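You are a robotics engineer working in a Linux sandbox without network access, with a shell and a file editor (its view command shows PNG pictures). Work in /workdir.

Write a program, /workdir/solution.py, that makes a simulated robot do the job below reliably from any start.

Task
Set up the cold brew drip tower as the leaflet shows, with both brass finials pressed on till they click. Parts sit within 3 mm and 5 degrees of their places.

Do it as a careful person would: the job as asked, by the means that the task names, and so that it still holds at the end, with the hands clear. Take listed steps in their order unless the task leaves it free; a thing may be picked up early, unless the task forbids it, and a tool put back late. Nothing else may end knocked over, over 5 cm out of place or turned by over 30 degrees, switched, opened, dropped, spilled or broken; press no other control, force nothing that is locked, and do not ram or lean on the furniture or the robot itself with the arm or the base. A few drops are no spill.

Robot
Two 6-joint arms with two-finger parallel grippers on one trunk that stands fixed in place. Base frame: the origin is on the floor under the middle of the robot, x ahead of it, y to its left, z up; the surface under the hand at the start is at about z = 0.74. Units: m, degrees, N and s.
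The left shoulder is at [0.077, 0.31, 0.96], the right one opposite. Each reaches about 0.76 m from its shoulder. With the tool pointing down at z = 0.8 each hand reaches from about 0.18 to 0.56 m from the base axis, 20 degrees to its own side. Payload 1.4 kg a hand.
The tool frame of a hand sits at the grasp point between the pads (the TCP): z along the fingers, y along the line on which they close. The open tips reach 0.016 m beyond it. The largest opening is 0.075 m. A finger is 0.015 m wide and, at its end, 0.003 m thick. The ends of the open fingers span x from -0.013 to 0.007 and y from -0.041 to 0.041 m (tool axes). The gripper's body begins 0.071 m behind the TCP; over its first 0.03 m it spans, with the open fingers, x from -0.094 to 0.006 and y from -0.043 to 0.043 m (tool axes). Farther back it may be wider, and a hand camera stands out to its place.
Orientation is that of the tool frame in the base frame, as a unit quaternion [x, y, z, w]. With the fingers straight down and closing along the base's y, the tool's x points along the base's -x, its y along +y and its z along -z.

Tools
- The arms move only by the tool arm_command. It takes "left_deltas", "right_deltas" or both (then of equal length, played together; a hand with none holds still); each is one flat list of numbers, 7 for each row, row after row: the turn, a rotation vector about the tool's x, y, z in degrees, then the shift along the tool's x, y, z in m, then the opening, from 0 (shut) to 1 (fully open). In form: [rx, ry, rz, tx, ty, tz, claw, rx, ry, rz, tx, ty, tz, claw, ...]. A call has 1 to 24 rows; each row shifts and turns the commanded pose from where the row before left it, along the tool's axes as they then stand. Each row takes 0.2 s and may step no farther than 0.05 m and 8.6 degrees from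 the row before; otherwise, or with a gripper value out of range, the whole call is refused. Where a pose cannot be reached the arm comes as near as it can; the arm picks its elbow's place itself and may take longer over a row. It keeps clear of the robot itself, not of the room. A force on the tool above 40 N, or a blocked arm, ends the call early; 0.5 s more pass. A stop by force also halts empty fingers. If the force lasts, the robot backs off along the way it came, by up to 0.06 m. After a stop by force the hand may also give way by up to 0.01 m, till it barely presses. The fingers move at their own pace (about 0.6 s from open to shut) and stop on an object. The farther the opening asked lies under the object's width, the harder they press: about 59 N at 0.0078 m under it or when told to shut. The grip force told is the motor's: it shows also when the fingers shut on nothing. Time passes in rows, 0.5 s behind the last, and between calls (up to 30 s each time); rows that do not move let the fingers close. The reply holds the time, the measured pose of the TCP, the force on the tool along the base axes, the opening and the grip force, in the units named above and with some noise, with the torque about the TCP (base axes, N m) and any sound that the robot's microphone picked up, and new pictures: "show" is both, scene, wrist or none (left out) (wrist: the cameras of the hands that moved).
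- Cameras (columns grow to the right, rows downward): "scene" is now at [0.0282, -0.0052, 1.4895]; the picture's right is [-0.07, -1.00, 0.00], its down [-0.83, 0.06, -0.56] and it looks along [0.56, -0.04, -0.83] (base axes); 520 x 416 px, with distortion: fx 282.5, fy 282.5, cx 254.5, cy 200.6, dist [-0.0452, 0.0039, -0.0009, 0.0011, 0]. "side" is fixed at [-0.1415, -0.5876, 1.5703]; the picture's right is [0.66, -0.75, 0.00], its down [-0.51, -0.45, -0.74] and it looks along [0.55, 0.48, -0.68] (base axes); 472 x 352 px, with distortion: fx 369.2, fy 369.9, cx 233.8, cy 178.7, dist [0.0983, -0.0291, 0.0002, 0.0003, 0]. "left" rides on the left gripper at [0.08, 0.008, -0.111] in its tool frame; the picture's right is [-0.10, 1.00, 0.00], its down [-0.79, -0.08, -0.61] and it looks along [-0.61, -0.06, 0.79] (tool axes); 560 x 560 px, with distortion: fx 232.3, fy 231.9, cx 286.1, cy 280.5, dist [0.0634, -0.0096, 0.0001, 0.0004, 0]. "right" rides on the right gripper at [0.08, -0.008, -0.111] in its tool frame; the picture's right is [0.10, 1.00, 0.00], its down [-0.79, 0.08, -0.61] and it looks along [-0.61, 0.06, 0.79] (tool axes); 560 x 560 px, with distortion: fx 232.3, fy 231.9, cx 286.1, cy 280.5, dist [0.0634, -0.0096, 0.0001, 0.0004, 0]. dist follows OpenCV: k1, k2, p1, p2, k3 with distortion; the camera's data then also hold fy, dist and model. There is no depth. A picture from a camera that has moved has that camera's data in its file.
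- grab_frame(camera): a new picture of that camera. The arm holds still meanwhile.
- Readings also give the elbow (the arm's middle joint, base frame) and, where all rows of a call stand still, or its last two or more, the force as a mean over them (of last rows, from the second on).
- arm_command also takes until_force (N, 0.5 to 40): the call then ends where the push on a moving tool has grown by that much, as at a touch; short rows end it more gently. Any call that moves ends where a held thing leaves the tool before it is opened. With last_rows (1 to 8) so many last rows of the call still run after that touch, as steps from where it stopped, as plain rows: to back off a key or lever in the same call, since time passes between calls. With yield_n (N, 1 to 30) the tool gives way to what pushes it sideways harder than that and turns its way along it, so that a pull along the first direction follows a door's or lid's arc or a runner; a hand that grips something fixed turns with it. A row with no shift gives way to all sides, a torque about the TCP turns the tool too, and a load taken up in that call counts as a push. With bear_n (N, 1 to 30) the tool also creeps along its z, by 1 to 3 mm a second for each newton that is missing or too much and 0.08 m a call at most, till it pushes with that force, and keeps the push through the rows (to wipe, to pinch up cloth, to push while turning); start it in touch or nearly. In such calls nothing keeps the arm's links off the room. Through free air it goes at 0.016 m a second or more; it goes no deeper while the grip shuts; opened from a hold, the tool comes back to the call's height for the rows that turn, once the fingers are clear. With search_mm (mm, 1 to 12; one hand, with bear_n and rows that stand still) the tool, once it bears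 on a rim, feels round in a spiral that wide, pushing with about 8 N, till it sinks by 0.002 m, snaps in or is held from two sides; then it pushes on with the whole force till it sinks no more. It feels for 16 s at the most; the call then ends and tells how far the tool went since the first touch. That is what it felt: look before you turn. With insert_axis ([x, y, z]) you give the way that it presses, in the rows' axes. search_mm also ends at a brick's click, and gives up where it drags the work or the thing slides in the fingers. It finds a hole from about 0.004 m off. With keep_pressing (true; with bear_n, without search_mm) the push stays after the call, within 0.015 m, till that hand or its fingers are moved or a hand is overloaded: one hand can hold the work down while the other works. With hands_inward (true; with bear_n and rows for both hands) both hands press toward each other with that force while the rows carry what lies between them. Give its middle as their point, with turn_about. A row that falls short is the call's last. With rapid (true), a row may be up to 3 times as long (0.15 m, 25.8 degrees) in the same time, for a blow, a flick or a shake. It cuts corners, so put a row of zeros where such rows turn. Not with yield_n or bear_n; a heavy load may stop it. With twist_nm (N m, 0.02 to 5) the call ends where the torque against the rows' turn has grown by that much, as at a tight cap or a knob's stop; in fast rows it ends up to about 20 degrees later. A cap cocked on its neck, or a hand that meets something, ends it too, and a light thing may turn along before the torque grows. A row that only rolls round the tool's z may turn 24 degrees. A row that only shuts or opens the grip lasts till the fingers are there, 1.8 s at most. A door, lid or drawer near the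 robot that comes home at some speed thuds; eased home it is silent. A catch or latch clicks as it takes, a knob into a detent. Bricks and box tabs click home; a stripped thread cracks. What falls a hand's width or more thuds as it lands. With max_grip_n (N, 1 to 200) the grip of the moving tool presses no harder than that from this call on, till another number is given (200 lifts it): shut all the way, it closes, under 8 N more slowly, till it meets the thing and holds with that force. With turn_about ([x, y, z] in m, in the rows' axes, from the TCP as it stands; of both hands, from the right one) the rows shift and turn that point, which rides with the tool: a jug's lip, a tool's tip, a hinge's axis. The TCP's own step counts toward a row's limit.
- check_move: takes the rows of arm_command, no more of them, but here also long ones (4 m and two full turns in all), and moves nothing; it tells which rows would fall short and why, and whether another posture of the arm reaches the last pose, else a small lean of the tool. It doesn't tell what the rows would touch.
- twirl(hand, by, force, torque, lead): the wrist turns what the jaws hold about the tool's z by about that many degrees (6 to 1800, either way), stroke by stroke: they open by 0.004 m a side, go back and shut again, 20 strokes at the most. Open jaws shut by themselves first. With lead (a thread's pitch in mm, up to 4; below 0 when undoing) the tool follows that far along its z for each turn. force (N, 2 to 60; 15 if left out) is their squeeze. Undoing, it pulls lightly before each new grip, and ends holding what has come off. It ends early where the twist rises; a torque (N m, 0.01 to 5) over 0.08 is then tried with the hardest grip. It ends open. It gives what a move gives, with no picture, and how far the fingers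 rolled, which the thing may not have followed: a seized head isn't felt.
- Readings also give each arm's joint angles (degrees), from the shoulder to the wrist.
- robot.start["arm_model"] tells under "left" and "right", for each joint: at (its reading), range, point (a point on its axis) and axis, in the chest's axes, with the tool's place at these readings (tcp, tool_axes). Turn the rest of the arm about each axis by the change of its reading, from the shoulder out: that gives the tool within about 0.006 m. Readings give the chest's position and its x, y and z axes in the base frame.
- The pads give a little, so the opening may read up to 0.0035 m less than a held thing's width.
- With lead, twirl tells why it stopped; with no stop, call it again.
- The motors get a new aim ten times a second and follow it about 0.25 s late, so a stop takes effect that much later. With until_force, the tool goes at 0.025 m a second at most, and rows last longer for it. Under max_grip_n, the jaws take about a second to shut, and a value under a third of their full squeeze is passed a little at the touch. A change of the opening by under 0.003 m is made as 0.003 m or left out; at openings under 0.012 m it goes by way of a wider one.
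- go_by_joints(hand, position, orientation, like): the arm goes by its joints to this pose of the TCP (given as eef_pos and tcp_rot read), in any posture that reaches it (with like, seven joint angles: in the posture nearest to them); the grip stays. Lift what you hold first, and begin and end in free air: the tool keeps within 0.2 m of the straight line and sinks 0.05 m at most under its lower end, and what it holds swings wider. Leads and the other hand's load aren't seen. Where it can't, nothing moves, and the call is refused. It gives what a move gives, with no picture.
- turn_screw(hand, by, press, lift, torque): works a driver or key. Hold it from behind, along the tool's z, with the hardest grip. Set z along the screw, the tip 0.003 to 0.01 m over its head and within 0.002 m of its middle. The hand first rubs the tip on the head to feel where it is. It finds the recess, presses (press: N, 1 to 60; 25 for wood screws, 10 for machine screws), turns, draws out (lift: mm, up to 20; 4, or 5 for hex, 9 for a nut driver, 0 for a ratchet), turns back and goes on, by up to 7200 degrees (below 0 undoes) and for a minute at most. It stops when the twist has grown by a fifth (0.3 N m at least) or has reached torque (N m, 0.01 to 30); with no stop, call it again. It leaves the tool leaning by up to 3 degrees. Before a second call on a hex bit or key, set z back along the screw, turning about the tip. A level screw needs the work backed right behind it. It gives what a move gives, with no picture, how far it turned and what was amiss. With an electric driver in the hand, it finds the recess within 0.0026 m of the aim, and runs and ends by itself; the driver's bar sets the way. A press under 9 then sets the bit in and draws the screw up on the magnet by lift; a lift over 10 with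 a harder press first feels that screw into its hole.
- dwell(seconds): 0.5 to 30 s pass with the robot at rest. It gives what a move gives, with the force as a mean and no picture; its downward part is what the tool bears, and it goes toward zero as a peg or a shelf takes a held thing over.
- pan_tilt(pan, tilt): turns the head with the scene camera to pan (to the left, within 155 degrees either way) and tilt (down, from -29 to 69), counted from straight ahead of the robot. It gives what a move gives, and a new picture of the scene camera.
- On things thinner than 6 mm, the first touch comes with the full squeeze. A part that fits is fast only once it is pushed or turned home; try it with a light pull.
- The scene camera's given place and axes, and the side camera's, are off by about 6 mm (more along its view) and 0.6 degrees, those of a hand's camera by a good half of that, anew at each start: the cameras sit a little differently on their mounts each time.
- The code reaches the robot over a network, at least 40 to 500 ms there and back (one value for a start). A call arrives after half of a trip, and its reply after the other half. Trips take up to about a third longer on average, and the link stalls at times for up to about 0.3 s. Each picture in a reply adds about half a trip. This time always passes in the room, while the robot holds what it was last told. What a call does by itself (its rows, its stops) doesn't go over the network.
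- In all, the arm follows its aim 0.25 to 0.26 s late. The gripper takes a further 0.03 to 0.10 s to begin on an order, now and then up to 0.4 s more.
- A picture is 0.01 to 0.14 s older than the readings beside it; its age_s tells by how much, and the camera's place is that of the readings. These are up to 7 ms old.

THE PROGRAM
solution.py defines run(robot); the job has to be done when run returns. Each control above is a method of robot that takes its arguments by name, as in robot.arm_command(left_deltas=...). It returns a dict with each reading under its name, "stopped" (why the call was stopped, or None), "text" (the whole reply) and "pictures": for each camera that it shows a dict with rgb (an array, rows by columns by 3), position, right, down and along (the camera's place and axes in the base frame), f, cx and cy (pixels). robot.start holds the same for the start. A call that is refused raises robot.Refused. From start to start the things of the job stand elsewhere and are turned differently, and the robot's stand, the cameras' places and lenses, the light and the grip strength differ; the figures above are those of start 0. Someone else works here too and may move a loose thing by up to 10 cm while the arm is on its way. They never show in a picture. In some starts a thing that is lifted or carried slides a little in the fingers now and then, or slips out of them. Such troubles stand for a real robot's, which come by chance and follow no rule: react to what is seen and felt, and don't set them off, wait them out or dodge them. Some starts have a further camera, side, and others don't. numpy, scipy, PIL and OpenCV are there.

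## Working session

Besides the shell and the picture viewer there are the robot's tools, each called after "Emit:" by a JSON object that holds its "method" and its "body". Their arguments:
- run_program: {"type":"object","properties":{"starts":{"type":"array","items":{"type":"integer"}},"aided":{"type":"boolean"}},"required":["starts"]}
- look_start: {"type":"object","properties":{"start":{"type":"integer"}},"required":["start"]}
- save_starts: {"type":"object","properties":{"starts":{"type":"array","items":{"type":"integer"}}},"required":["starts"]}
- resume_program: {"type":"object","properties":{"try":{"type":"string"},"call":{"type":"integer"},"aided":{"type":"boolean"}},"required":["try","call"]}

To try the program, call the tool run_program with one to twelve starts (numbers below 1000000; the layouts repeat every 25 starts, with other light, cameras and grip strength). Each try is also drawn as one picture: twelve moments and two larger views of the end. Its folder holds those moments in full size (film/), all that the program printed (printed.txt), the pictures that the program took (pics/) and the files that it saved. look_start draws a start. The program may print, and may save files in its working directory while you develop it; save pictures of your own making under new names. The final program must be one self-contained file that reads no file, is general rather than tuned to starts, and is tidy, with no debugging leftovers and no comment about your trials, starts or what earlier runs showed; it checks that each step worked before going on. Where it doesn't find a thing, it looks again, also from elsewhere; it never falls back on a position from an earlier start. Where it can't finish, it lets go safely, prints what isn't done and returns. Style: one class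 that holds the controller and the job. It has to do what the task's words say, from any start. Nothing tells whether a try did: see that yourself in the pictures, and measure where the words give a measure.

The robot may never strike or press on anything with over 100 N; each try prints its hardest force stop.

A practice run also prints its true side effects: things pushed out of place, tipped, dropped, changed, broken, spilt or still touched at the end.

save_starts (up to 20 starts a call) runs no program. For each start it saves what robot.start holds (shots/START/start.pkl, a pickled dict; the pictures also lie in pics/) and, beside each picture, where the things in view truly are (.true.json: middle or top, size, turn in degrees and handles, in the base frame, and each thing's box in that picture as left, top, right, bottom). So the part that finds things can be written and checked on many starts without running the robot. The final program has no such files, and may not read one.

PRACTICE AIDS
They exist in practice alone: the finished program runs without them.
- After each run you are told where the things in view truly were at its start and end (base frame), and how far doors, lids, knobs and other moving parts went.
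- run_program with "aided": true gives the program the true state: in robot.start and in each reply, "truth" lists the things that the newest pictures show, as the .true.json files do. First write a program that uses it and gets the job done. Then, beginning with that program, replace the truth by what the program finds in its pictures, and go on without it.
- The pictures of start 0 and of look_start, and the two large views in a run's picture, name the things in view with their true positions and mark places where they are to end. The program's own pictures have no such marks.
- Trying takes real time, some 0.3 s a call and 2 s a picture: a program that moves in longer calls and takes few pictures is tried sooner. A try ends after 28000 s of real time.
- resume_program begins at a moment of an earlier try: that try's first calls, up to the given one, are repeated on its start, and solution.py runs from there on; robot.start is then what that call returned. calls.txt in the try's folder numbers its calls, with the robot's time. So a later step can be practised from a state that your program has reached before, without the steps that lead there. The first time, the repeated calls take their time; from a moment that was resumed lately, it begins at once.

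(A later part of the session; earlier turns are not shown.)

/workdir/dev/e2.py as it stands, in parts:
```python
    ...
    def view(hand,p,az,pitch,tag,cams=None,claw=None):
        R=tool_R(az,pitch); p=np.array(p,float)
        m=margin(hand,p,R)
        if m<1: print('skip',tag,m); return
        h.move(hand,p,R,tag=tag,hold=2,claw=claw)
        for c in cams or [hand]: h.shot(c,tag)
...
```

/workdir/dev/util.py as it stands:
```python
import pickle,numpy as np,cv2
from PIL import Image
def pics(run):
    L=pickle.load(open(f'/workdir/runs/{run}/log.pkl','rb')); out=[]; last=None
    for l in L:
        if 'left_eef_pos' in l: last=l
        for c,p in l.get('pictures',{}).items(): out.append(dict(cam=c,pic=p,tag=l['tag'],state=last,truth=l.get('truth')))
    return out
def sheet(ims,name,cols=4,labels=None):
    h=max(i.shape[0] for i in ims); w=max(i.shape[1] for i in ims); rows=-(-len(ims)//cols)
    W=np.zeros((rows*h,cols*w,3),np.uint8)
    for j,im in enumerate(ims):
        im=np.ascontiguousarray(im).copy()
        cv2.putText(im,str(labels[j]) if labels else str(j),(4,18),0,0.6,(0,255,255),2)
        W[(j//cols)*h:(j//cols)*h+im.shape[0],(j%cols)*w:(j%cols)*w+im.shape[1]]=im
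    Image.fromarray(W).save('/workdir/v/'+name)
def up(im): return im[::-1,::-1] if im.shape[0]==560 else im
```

View /workdir/v/a.png

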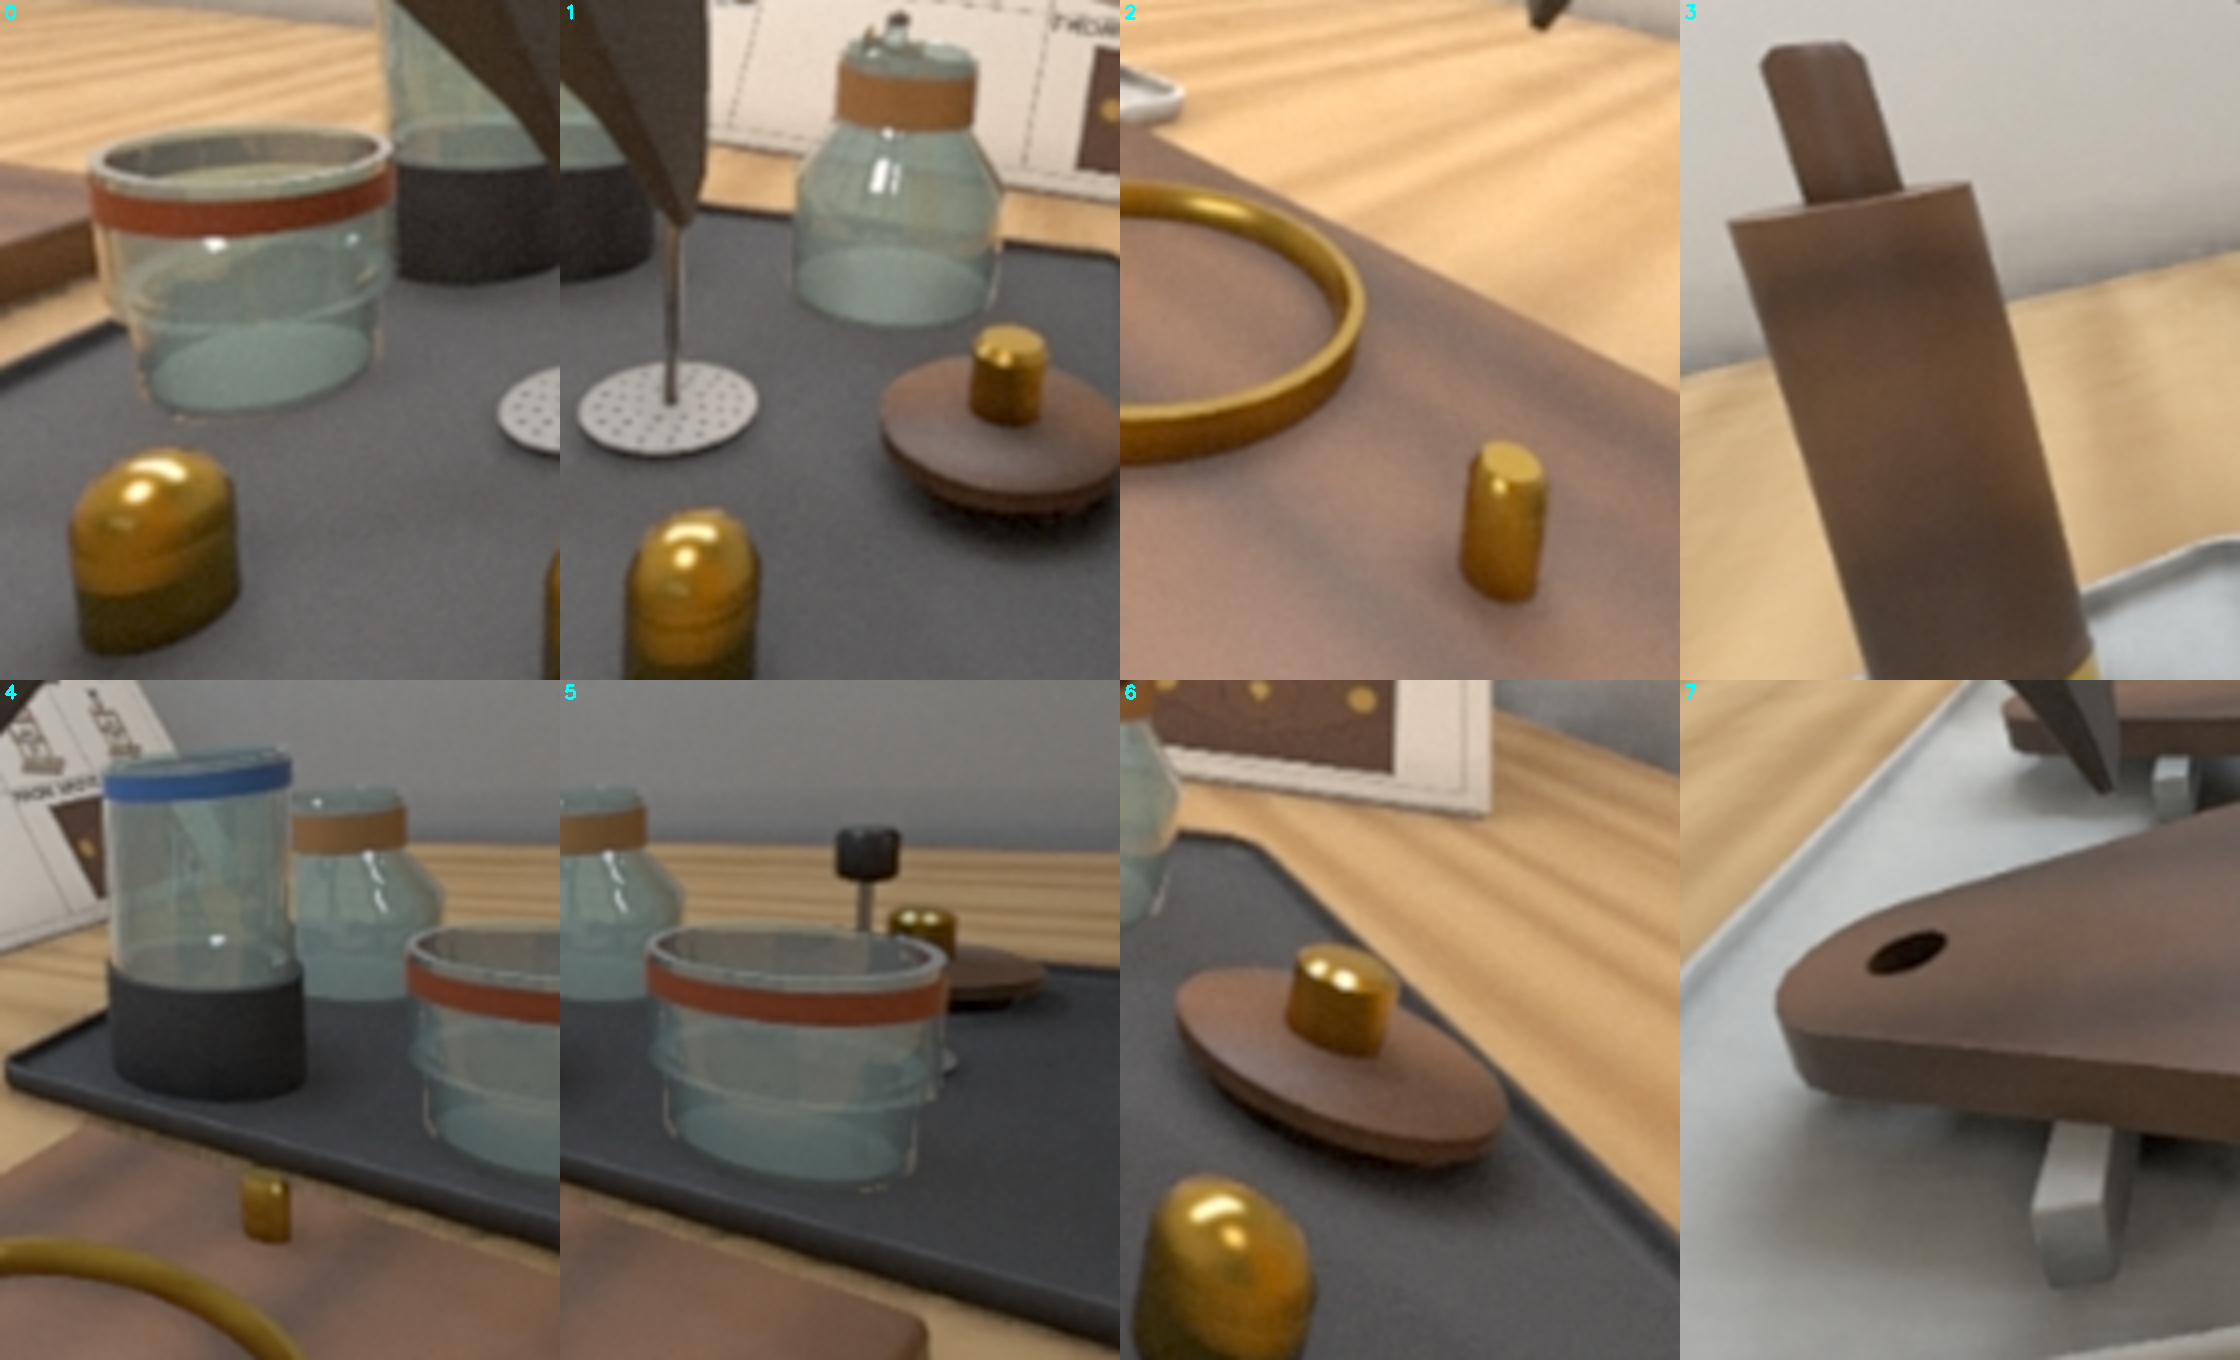

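```bash
cd /workdir; cat > dev/vis.py <<'E'
import numpy as np, cv2
from scipy.spatial.transform import Rotation as Rot
MM=1e-3
DEG=np.pi/180
def pose(p=(0,0,0),R=None):
    T=np.eye(4); T[:3,3]=p
    if R is not None: T[:3,:3]=R
    return T
def rotv(v): return cv2.Rodrigues(np.asarray(v,float))[0]
def rotz(a): return rotv([0,0,a])
def inv(T): return pose(-T[:3,:3].T@T[:3,3],T[:3,:3].T)
def apply(T,X): return np.asarray(X)@T[:3,:3].T+T[:3,3]
def exp6(d): return pose(d[:3],rotv(d[3:]))
def log6(T): return np.r_[T[:3,3],Rot.from_matrix(T[:3,:3]).as_rotvec()]
def sig(xy,z,tilt,turn): return np.array([xy*MM,xy*MM,z*MM,tilt*DEG,tilt*DEG,turn*DEG])

def circle(r,at=(0,0),n=48):
    a=np.arange(n)*2*np.pi/n
    return np.c_[np.cos(a),np.sin(a)]*r+at
def hull(*discs):
    pts=np.vstack([circle(r,(x,y),96) for x,y,r in discs])
    return cv2.convexHull(pts.astype(np.float32))[:,0].astype(float)
def rounded(a,b,r): return hull(*[(i*(a/2-r),j*(b/2-r),r) for i in(-1,1) for j in(-1,1)])

class Shape:
    """loops: (outline or (r,x,y), z, side); sides: (r0,z0,r1,z1,x,y); cones: same; slabs: (outline,z0,z1,hole)"""
    def __init__(s,loops=(),sides=(),cones=(),slabs=(),glass=()):
        s.P,s.N,s.side,s.id,s.len=[],[],[],[],[]
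        s.names=[]
        for k,(line,z,side) in enumerate(loops):
            s.names.append(f'loop {np.round(np.ptp(line[:,0])/2,1)} z{z} {side}')
            line=np.vstack([line,line[:1]])
            d=np.r_[0,np.cumsum(np.linalg.norm(np.diff(line,axis=0),axis=1))]
            n=int(max(24,d[-1]/1.0)); t=(np.arange(n)+0.5)*d[-1]/n
            xy=np.c_[np.interp(t,d,line[:,0]),np.interp(t,d,line[:,1])]
            tg=np.roll(xy,-1,0)-np.roll(xy,1,0); tg/=np.linalg.norm(tg,axis=1)[:,None]
            s.P.append(np.c_[xy,np.full(n,z)]*MM); s.N.append(np.c_[tg[:,1],-tg[:,0],np.zeros(n)])
            s.side.append(np.full(n,side)); s.id.append(np.full(n,k)); s.len.append(np.full(n,d[-1]/n*MM))
        s.nloop=len(loops)
        s.P,s.N,s.side,s.id,s.len=[np.concatenate(a) for a in (s.P,s.N,s.side,s.id,s.len)]
        pad=lambda L:[np.array(tuple(c)+(0,)*(6-len(c)),float)*MM for c in L]
        s.sides,s.cones,s.glass=pad(sides),pad(cones),pad(glass)
        s.names+=[f'side {c}' for c in sides]
        s.slabs=[]
        for line,z0,z1,hole in slabs:
            line=cv2.approxPolyDP(line.astype(np.float32),0.6,True)[:,0].astype(float)*MM
            e=np.roll(line,-1,0)-line; n=np.c_[e[:,1],-e[:,0],np.zeros(len(e))]; n/=np.linalg.norm(n,axis=1)[:,None]
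            s.slabs.append((np.vstack([n,[0,0,1],[0,0,-1]]),np.r_[np.sum(n[:,:2]*line,1),z1*MM,-z0*MM]-0.5*MM,hole*MM))
        pts=np.vstack([s.P]+[[c[4:].tolist()+[c[1]],c[4:].tolist()+[c[3]]] for c in s.cones+s.glass+s.sides])
        s.centre=(pts.min(0)+pts.max(0))/2; s.radius=np.linalg.norm(pts-s.centre,axis=1).max()+0.02
    def edges(s,eye):
        v=eye-s.P; facing=np.sum(v*s.N,1)/np.linalg.norm(v[:,:2],axis=1).clip(1e-6)
        above=v[:,2]>0
        ok=np.select([s.side==NEAR,s.side==FAR,s.side==TOP,s.side==BOTTOM,s.side==ABOVE,s.side==BACK,s.side==BELOW],
            [facing>0.05,(facing<-0.05)&above,above|(facing>0),~above|(facing>0),above,(facing<0)==above,~above],True)
        P,N,I,L=[s.P[ok]],[s.N[ok]],[s.id[ok]],[s.len[ok]]
        T=[np.c_[-N[0][:,1],N[0][:,0],N[0][:,2]]]
        for k,(r0,z0,r1,z1,x,y) in enumerate(s.sides):
            e=eye-[x,y,0]; c=(r0+(r1-r0)*(e[2]-z0)/(z1-z0))/max(np.hypot(*e[:2]),1e-6)
            if abs(c)>=1: continue
            l=np.hypot(r1-r0,z1-z0); n=int(max(2,l/MM)); t=(np.arange(n)[:,None]+0.5)/n
            for sg in(-1,1):
                a=np.arctan2(e[1],e[0])+sg*np.arccos(c); u=np.array([np.cos(a),np.sin(a),0])
                A=u*r0+[x,y,z0]; B=u*r1+[x,y,z1]
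                P.append(A+t*(B-A)); T.append(np.tile(sg*(B-A)/l,(n,1))); N.append(np.tile(u,(n,1)))
                I.append(np.full(n,s.nloop+k)); L.append(np.full(n,l/n))
        return [np.concatenate(a) for a in (P,T,N,I,L)]
    def hides(s,eye,X,own,grow=0.0):
        D=X-eye; hit=np.zeros(len(X),bool); end=1-1.0*MM/np.linalg.norm(D,axis=1)
        dz=np.where(np.abs(D[:,2])<1e-9,1e-9,D[:,2])
        for r0,z0,r1,z1,x,y in s.cones+([] if own else s.glass):
            g=-0.4*MM if own else grow
            a,b=(z0-g-eye[2])/dz,(z1+g-eye[2])/dz
            lo,hi=np.maximum(np.minimum(a,b),0),np.minimum(np.maximum(a,b),end)
            k=(r1-r0)/(z1-z0); ra=r0+g+k*(eye[2]-z0); rb=k*dz; e=eye[:2]-[x,y]
            A=D[:,0]**2+D[:,1]**2-rb**2; B=D[:,:2]@e-ra*rb; C=e@e-ra**2
            t=np.clip(-B/np.where(np.abs(A)<1e-12,1e-12,A),lo,hi)
            f=np.minimum.reduce([A*u*u+2*B*u+C for u in(lo,hi,t)])
            hit|=(lo<hi)&(f<0)
        for n,d,hole in s.slabs:
            den=D@n.T; den=np.where(np.abs(den)<1e-9,1e-9,den); t=(d+(0 if own else grow)-n@eye)/den
            lo=np.where(den<0,t,0).max(1).clip(0); hi=np.minimum(np.where(den>0,t,1).min(1),end)
            through=np.maximum(*[np.linalg.norm(eye[:2]+u[:,None]*D[:,:2],axis=1) for u in(lo,hi)])<hole+0.3*MM
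            hit|=(lo<hi)&~through
        return hit
NEAR,FAR,TOP,BOTTOM,ABOVE,BACK,BELOW=range(7)

class Node:
    def __init__(s,name,local,parent=None,shape=None):
        s.name,s.local,s.parent,s.shape=name,local,parent,shape
    @property
    def T(s): return s.local if s.parent is None else s.parent.T@s.local
    def chain(s): return [s]+([] if s.parent is None else s.parent.chain())
    def attach(s,parent):
        T=s.T; s.parent=parent; s.local=T if parent is None else inv(parent.T)@T

class View:
    def __init__(s,pic,node,mask=None):
        s.node=node; s.rgb=pic['rgb']; s.img=s.rgb.astype(np.float32)
        s.f=np.array([pic['f'],pic.get('fy',pic['f'])]); s.c=np.array([pic['cx'],pic['cy']])
        s.dist=np.asarray(pic.get('dist',np.zeros(5)),float)
        s.h,s.w=s.rgb.shape[:2]
        s.free=np.ones((s.h,s.w),bool) if mask is None else ~mask
    def pixel(s,Xc):
        z=np.maximum(Xc[...,2],1e-3); x,y=Xc[...,0]/z,Xc[...,1]/z
        k1,k2,p1,p2,k3=s.dist; r2=x*x+y*y; q=np.minimum(r2,3.5); g=1+q*(k1+q*(k2+q*k3))
        return np.stack([x*g+2*p1*x*y+p2*(r2+2*x*x),y*g+p1*(r2+2*y*y)+2*p2*x*y],-1)*s.f+s.c
    def project(s,X): return s.pixel(apply(inv(s.node.T),X))
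    def ray(s,uv):
        K=np.array([[s.f[0],0,s.c[0]],[0,s.f[1],s.c[1]],[0,0,1]])
        n=cv2.undistortPoints(np.asarray(uv,float).reshape(-1,1,2),K,s.dist)[:,0]
        return np.c_[n,np.ones(len(n))]@s.node.T[:3,:3].T
    def inside(s,uv,m=3):
        ok=(uv[...,0]>m)&(uv[...,0]<s.w-1-m)&(uv[...,1]>m)&(uv[...,1]<s.h-1-m)
        i=np.where(ok[...,None],uv,0).round().astype(int)
        return ok&s.free[i[...,1],i[...,0]]
    def at(s,uv,img=None):
        uv=np.asarray(uv,np.float32); sh=uv.shape[:-1]; m=uv.reshape(len(uv),-1,2)
        return cv2.remap(s.img if img is None else img,m,None,cv2.INTER_CUBIC,borderMode=cv2.BORDER_REPLICATE).reshape(*sh,-1)

def samples(view,bodies,others=(),spacing=3.0):
    out=[]; Tc=view.node.T; Ti=inv(Tc)
    solids=[(b,inv(b.T)) for b in list(bodies)+[o for o in others if o not in bodies]]
    for b in bodies:
        T=b.T; eye=apply(inv(T),Tc[:3,3])
        P,Tg,N,I,L=b.shape.edges(eye)
        M=Ti@T; Xc=apply(M,P); uv=view.pixel(Xc)
        d=view.pixel(Xc+Tg@M[:3,:3].T*1e-4)-uv; l=np.linalg.norm(d,axis=1).clip(1e-9)
        run=np.floor(np.cumsum(np.minimum(l*L/1e-4/spacing,1)))
        ok=(np.diff(run,prepend=0)>0)&(Xc[:,2]>0.02)&view.inside(uv)
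        k=np.flatnonzero(ok); X=apply(T,P[k]); vis=np.ones(len(k),bool)
        if len(k)==0: continue
        D=X-Tc[:3,3]; D/=np.linalg.norm(D,axis=1)[:,None]
        for o,To in solids:
            c=apply(o.T,o.shape.centre)-Tc[:3,3]
            near=vis&(c@c-(D@c)**2<o.shape.radius**2)
            if near.any():
                vis[near]=~o.shape.hides(apply(To,Tc[:3,3]),apply(To,X[near]),o is b,0.0)
        k=k[vis]
        if len(k): out.append(dict(body=b,view=view,P=P[k],N=N[k],id=I[k],uv=uv[k],n=np.c_[-d[k,1],d[k,0]]/l[k,None]))
    return out

def peaks(S,reach):
    v=S['view']; t=np.arange(-reach-2,reach+2.01,0.5); n=S['n']; tg=np.c_[n[:,1],-n[:,0]]
    base=S['uv'][:,None]+t[None,:,None]*n[:,None]
    prof=sum(v.at(base+k*tg[:,None]) for k in(-1.2,0,1.2))/3
    prof=(prof[:,:-2]+2*prof[:,1:-1]+prof[:,2:])/4
    d=(prof[:,3:]-prof[:,:-3])/1.5; t=t[1:-1]; t=(t[3:]+t[:-3])/2
    g=np.linalg.norm(d,axis=2); level=prof.mean(2); level=(level[:,3:]+level[:,:-3])/2
    a,b,c=g[:,:-2],g[:,1:-1],g[:,2:]
    top=(b>a)&(b>=c); off=t[1:-1]+0.25*(a-c)/np.minimum(a-2*b+c,-1e-6)
    w=b/(2.5+0.03*level[:,1:-1]); w=np.where(top&(w>0.7),w*w/(w*w+4),0)
    S['off'],S['w']=np.where(top,off,0),w

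def jac(S):
    v,b=S['view'],S['body']; X=apply(b.T,S['P']); Tc=v.node.T; Xc=apply(inv(Tc),X); uv=v.pixel(Xc)
    G=np.stack([np.sum((v.pixel(Xc+1e-5*e)-uv)*S['n'],1)/1e-5 for e in np.eye(3)],1)@Tc[:3,:3].T
    return X,G,np.sum((uv-S['uv'])*S['n'],1)
def node_jac(node,X,G):
    T=node.T; return np.c_[G@T[:3,:3],np.cross(X-T[:3,3],G)@T[:3,:3]]
def associate(S,now,s):
    r=S['off']-now[:,None]; L=S['w']*np.exp(-0.5*(r/s)**2)
    k=L.argmax(1); i=np.arange(len(k))
    return r[i,k],L[i,k]/(L.sum(1)+0.15)*np.sqrt(S['w'][i,k]),L[i,k]

def fit(views,bodies,free,others=(),scales=(4,2.5,1.5,1,0.7),prior=None,spacing=3.0):
    nodes=list(free); prior=prior or {n:n.local.copy() for n in nodes}
    sg=np.concatenate([np.maximum(free[n],1e-7) for n in nodes]); col={n:slice(6*i,6*i+6) for i,n in enumerate(nodes)}
    for s in scales:
        SS=[S for v in views for S in samples(v,bodies,others,spacing)]
        for S in SS: peaks(S,np.ceil(2.5*s+1))
        for it in range(3):
            H=np.eye(len(sg)); g=-np.concatenate([log6(inv(prior[n])@n.local) for n in nodes])/sg
            for S in SS:
                X,G,now=jac(S); r,w,S['score']=associate(S,now,s); S['r']=r; S['wt']=w
                J=np.zeros((len(r),len(sg)))
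                for chain,k in((S['body'].chain(),1),(S['view'].node.chain(),-1)):
                    for n in chain:
                        if n in col: J[:,col[n]]+=k*node_jac(n,X,G)
                J*=sg; w=w/max(s,0.7)**2
                H+=J.T@(J*w[:,None]); g+=J.T@(w*r)
            d=np.linalg.solve(H,g)*sg
            for n in nodes: n.local=n.local@exp6(d[col[n]])
    cov=np.linalg.inv(H)*np.outer(sg,sg)
    return SS,{n:cov[col[n],col[n]] for n in nodes}

def response(view,blur):
    L=cv2.GaussianBlur(np.log(view.img+40),(0,0),0.9)
    gx,gy=cv2.Sobel(L,-1,1,0)/8,cv2.Sobel(L,-1,0,1)/8
    a,b,c=(gx*gx).sum(2),(gx*gy).sum(2),(gy*gy).sum(2)
    ang=0.5*np.arctan2(2*b,a-c); m=a+c; m=m/(m+0.06**2)*view.free
    k=cv2.getStructuringElement(cv2.MORPH_ELLIPSE,(2*blur+1,)*2)
    return np.stack([cv2.GaussianBlur(cv2.dilate((m*np.cos(ang-i*np.pi/12)**16).astype(np.float32),k),(0,0),blur*0.6) for i in range(12)])
def search(view,bodies,node,sigma,others=(),n=3000,keep=6,blur=3):
    SS=samples(view,bodies,others,5.0)
    if not SS: return [node.local]
    X=np.vstack([apply(S['body'].T,S['P']) for S in SS]); nn=np.vstack([S['n'] for S in SS])
    o=np.round(np.arctan2(nn[:,1],nn[:,0])/np.pi*12).astype(int)%12
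    Rm=response(view,blur); T=node.T; Xn=apply(inv(T),X); C=inv(view.node.T)@T
    rng=np.random.default_rng(0); moves_eye=node in view.node.chain()
    def score(D):
        R=Rot.from_rotvec(D[:,3:]).as_matrix()
        Y=(Xn-D[:,None,:3])@R if moves_eye else Xn@R.transpose(0,2,1)+D[:,None,:3]
        uv=view.pixel(apply(C,Y)); ok=view.inside(uv); i=np.where(ok[...,None],uv,0).round().astype(int)
        return np.where(ok,Rm[o,i[...,1],i[...,0]],0.15).mean(1)-0.002*np.sum((D/np.maximum(sigma,1e-9))**2,1)
    D=rng.normal(size=(n,6))*sigma; D[0]=0; sc=score(D)
    for shrink in(0.3,0.15,0.07):
        best=D[np.argsort(-sc)[:25]]
        D=np.vstack([best,np.repeat(best,24,0)+rng.normal(size=(600,6))*sigma*shrink]); sc=score(D)
    out=[]
    for d in D[np.argsort(-sc)[:100]]:
        if all(np.linalg.norm((d-e)/np.maximum(sigma,1e-9))>0.6 for e in out): out.append(d)
    return [node.local@exp6(d) for d in out[:keep]]

def draw(view,SS,scale=2,box=None,flip=True,gamma=0.8):
    im=cv2.resize(view.rgb,None,fx=scale,fy=scale,interpolation=cv2.INTER_CUBIC); im=(255*(im/255.)**gamma).astype(np.uint8)
    for S in SS:
        if S['view'] is not view: continue
        uv=view.project(apply(S['body'].T,S['P']))
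        for p,sc in zip(uv,S.get('score',np.ones(len(uv)))):
            cv2.circle(im,tuple(int(round(x*16)) for x in ((p+0.5)*scale-0.5)),12,(0,255,0) if sc>0.25 else (255,0,255),-1,cv2.LINE_AA,4)
    if flip and view.h==560: im=im[::-1,::-1]
    if box: im=im[box[1]*scale:box[3]*scale,box[0]*scale:box[2]*scale]
    return im
E
cat > dev/shapes.py <<'E'
from vis import *
def pillar(h):
    return Shape(loops=[(circle(12),0,BOTTOM),(circle(12),8,NEAR),(circle(12),h,TOP),(circle(3.8),h+22,BACK)],
        sides=[(12,0,12,h),(5,h,5,h+20)],cones=[(12,0,12,h),(5,h,5,h+20)])
PEG=75
PLATE=hull((0,0,42),(0,PEG,17),(0,-PEG,17))
SHAPES={
'base':Shape(loops=[(rounded(125,200,4),0,NEAR),(rounded(124,199,4),19.5,ABOVE),(circle(42),20,NEAR),(circle(42),25,FAR),(circle(39),25,NEAR),(circle(39),20,FAR)]
    +[(circle(5,(0,y)),20,NEAR) for y in(-PEG,PEG)]+[(circle(3.8,(0,y)),36,BACK) for y in(-PEG,PEG)],
    sides=[(5,20,5,34,0,y) for y in(-PEG,PEG)],cones=[(5,20,5,35,0,y) for y in(-PEG,PEG)],slabs=[(rounded(124,199,4),0,19.5,0)]),
'long':pillar(115),'short':pillar(90),
'plate':Shape(loops=[(PLATE,0,BOTTOM),(PLATE,10,TOP),(circle(26),10,ABOVE),(circle(26),0,FAR),(circle(26),0,BELOW)]+[(circle(5.6,(0,y)),10,ABOVE) for y in(-PEG,PEG)],slabs=[(PLATE,0,10,26)]),
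'frame tray':Shape(loops=[(rounded(260,300,8),0,NEAR),(rounded(260,300,8),9,FAR)],slabs=[(rounded(260,300,8),0,4,0)]),
'glass tray':Shape(loops=[(rounded(260,260,8),0,NEAR),(rounded(260,260,8),9,FAR),(circle(30,(75,75)),4,NEAR)],sides=[(30,4,30,44,75,75)],cones=[(30,4,30,44,75,75)],slabs=[(rounded(260,260,8),0,4,0)]),
'carafe':Shape(loops=[(circle(22),62,NEAR),(circle(22),78,NEAR),(circle(21),85,BACK)],sides=[(22,62,22,78),(36,2,36,40),(36,42,21,62)],glass=[(36,0,36,42),(36,42,21,62),(22,62,22,85)]),
'grounds':Shape(loops=[(circle(29.5),49,NEAR),(circle(29.5),57,NEAR),(circle(29),60,BACK)],sides=[(29.5,49,29.5,57),(29,25,29,49),(25,2,25,22)],glass=[(25,0,25,24),(29,24,29,60)]),
'water':Shape(loops=[(circle(29.5),103,NEAR),(circle(29.5),111,NEAR),(circle(29),115,BACK)],sides=[(29.5,103,29.5,111),(29,42,29,103)],glass=[(25,15,25,38),(29,38,29,115)]),
'filter':Shape(loops=[(circle(21),0,BOTTOM),(circle(21),1.5,BACK),(circle(7.5),66,BOTTOM),(circle(7),79,BACK)],sides=[(8,67,8,78),(1.8,2,1.8,66)],cones=[(8,66,8,79),(21,0,21,1.5)]),
'lid':Shape(loops=[(circle(30),9,BOTTOM),(circle(30),14,BACK),(circle(9),18,NEAR),(circle(8),33,BACK)],sides=[(9,18,9,32)],cones=[(9,18,9,32),(30,9,30,14)]),
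'finial':Shape(loops=[(circle(11),0,BOTTOM)],sides=[(11,0,11,19),(11,19,9.8,23.5),(9.8,23.5,6.5,27.3),(6.5,27.3,1,29)],cones=[(11,0,11,19),(11,19,6,27)]),
}
KIND={'drip tower base':'base','long pillar':'long','short pillar':'short','holder plate':'plate','small carafe':'carafe','grounds chamber':'grounds','stem filter':'filter','water chamber':'water','chamber lid':'lid','brass finial':'finial','tower glass tray':'glass tray','tower frame tray':'frame tray'}
def bodies_from_truth(tr):
    return [Node(KIND[t['name']],pose(t['centre'][:2]+[t['foot_top_z'][0]],rotz((t['yaw']+90)*DEG)),None,SHAPES[KIND[t['name']]]) for t in tr]
def cam_T(pic):
    R=np.c_[pic['right'],pic['down'],pic['along']]; u,_,v=np.linalg.svd(R); return pose(pic['position'],u@v)
def hand_T(st,h): return pose(st[h+'_eef_pos'],Rot.from_quat(st[h+'_tcp_rot']).as_matrix())
def grip_mask(view,mount,opening):
    m=np.zeros((view.h,view.w),np.uint8); w=opening/2*1000; Ti=inv(mount)
    parts=[[(x,s*(w+y),z) for x,y,z in [(-13,-1,18),(9,-1,18),(9,5,18),(-13,5,18),(8,-1,-68),(8,38,-68),(-40,-1,-68),(-40,38,-68),(8,33,-48)]] for s in(-1,1)]
    parts.append([(x,y,z) for x in(8,-94) for y in(-62,62) for z in(-62,-105)])
    for p in parts:
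        uv=view.pixel(apply(Ti,np.array(p)*MM)); cv2.fillConvexPoly(m,cv2.convexHull(uv.round().astype(np.int32)),1)
    m[440:,130:440]=1
    return m>0
E
cat > dev/cal1.py <<'E'
import sys; sys.path.insert(0,'/workdir/dev')
from util import *; from shapes import *
import json,time
P=pics('005_start22'); B=bodies_from_truth(json.load(open('/workdir/shots/22/pics/000_scene.true.json'))['things'])
ims=[];res={}
for i,p in enumerate(P):
    if p['cam']=='scene' or i in(10,12,13,14): continue
    t0=time.time()
    H0=hand_T(p['state'],p['cam']); hand=Node('hand',H0.copy()); cam=Node('cam',inv(H0)@cam_T(p['pic']),hand)
    v=View(p['pic'],cam); v.free=~grip_mask(v,cam.local,p['state'][p['cam']+'_opening'])
    sg=sig(5,5,3,3); best=None
    for L in search(v,B,hand,sg):
        hand.local=L; SS,cov=fit([v],B,{hand:sg*2},prior={hand:H0},scales=(3,1.5,1))
        sc=sum(S['score'].sum() for S in SS)
        if best is None or sc>best[0]: best=(sc,hand.local,SS)
    hand.local=best[1]; d=log6(inv(H0)@hand.local); res[i]=hand.local
    print(i,p['cam'],'score %.0f/%d'%(best[0],sum(len(S['P']) for S in best[2])),'dp',np.round((hand.local[:3,3]-H0[:3,3])*1000,1),'drot(tool)',np.round(d[3:]/DEG,2),'%.1fs'%(time.time()-t0))
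    im=draw(v,best[2],1); im[~v.free[::-1,::-1]]//=2; ims.append(im[140:])
pickle.dump(res,open('/workdir/dev/cal1.pkl','wb'))
sheet(ims[:20],'a.png',4)
E
python3 dev/cal1.py
```

```text
0 right score 620/874 dp [-2.7 -2.4  0.3] drot(tool) [-0.32 -2.81 -2.53] 1.1s
1 right score 711/1047 dp [-2.3 -1.1 -0.3] drot(tool) [-0.78 -2.55 -2.78] 0.7s
2 right score 801/1226 dp [-4.1 -0.1  2.3] drot(tool) [-0.8  -2.67 -2.65] 0.7s
3 right score 490/775 dp [-4.  -3.4  4.6] drot(tool) [-0.03 -2.8  -2.95] 1.4s
5 right score 243/410 dp [-3.1 -5.3  5. ] drot(tool) [-1.68 -2.44 -2.95] 0.7s
6 right score 281/516 dp [-3.8 -1.   5.4] drot(tool) [-0.63 -2.21 -3.06] 0.9s
7 right score 777/1323 dp [-3.4 -0.8  3.3] drot(tool) [-0.17 -2.28 -3.24] 1.8s
8 right score 635/1039 dp [-3.7 -3.4  3.3] drot(tool) [-0.05 -2.55 -3.1 ] 1.0s
9 right score 650/1015 dp [-3.8  1.4  4.2] drot(tool) [ 0.37 -2.22 -3.71] 1.1s
11 left score 842/1214 dp [-0.9  4.8 -2. ] drot(tool) [-3.68  0.62  1.53] 1.2s
16 left score 689/1329 dp [-1.3  4.  -1.6] drot(tool) [-4.1   0.69  1.39] 0.9s
17 left score 880/1413 dp [ 1.1  7.6 -5.1] drot(tool) [-3.57  0.88  1.66] 1.1s
18 left score 799/1080 dp [ 0.2  3.  -7.7] drot(tool) [-2.56  1.67  1.11] 1.0s
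19 left score 827/1213 dp [ 1.3  5.4 -6.6] drot(tool) [-3.25  1.02  1.88] 0.9s
20 left score 509/779 dp [ 0.1  5.3 -6.9] drot(tool) [-2.96  0.87  1.93] 0.8s
21 left score 459/615 dp [-0.9  2.9 -6.6] drot(tool) [-2.92  1.58  1.24] 0.8s
22 left score 892/1363 dp [ 2.3  5.9 -8.1] drot(tool) [-2.86  1.92  1.66] 1.4s
23 left score 549/1138 dp [  3.5   7.3 -10. ] drot(tool) [-3.12  1.77  1.45] 1.0s
24 left score 646/1212 dp [ 2.8  6.8 -9.4] drot(tool) [-3.31  1.89  1.53] 1.2s
25 left score 657/1213 dp [ 2.7  6.6 -9.4] drot(tool) [-3.34  1.86  1.54] 1.4s
```

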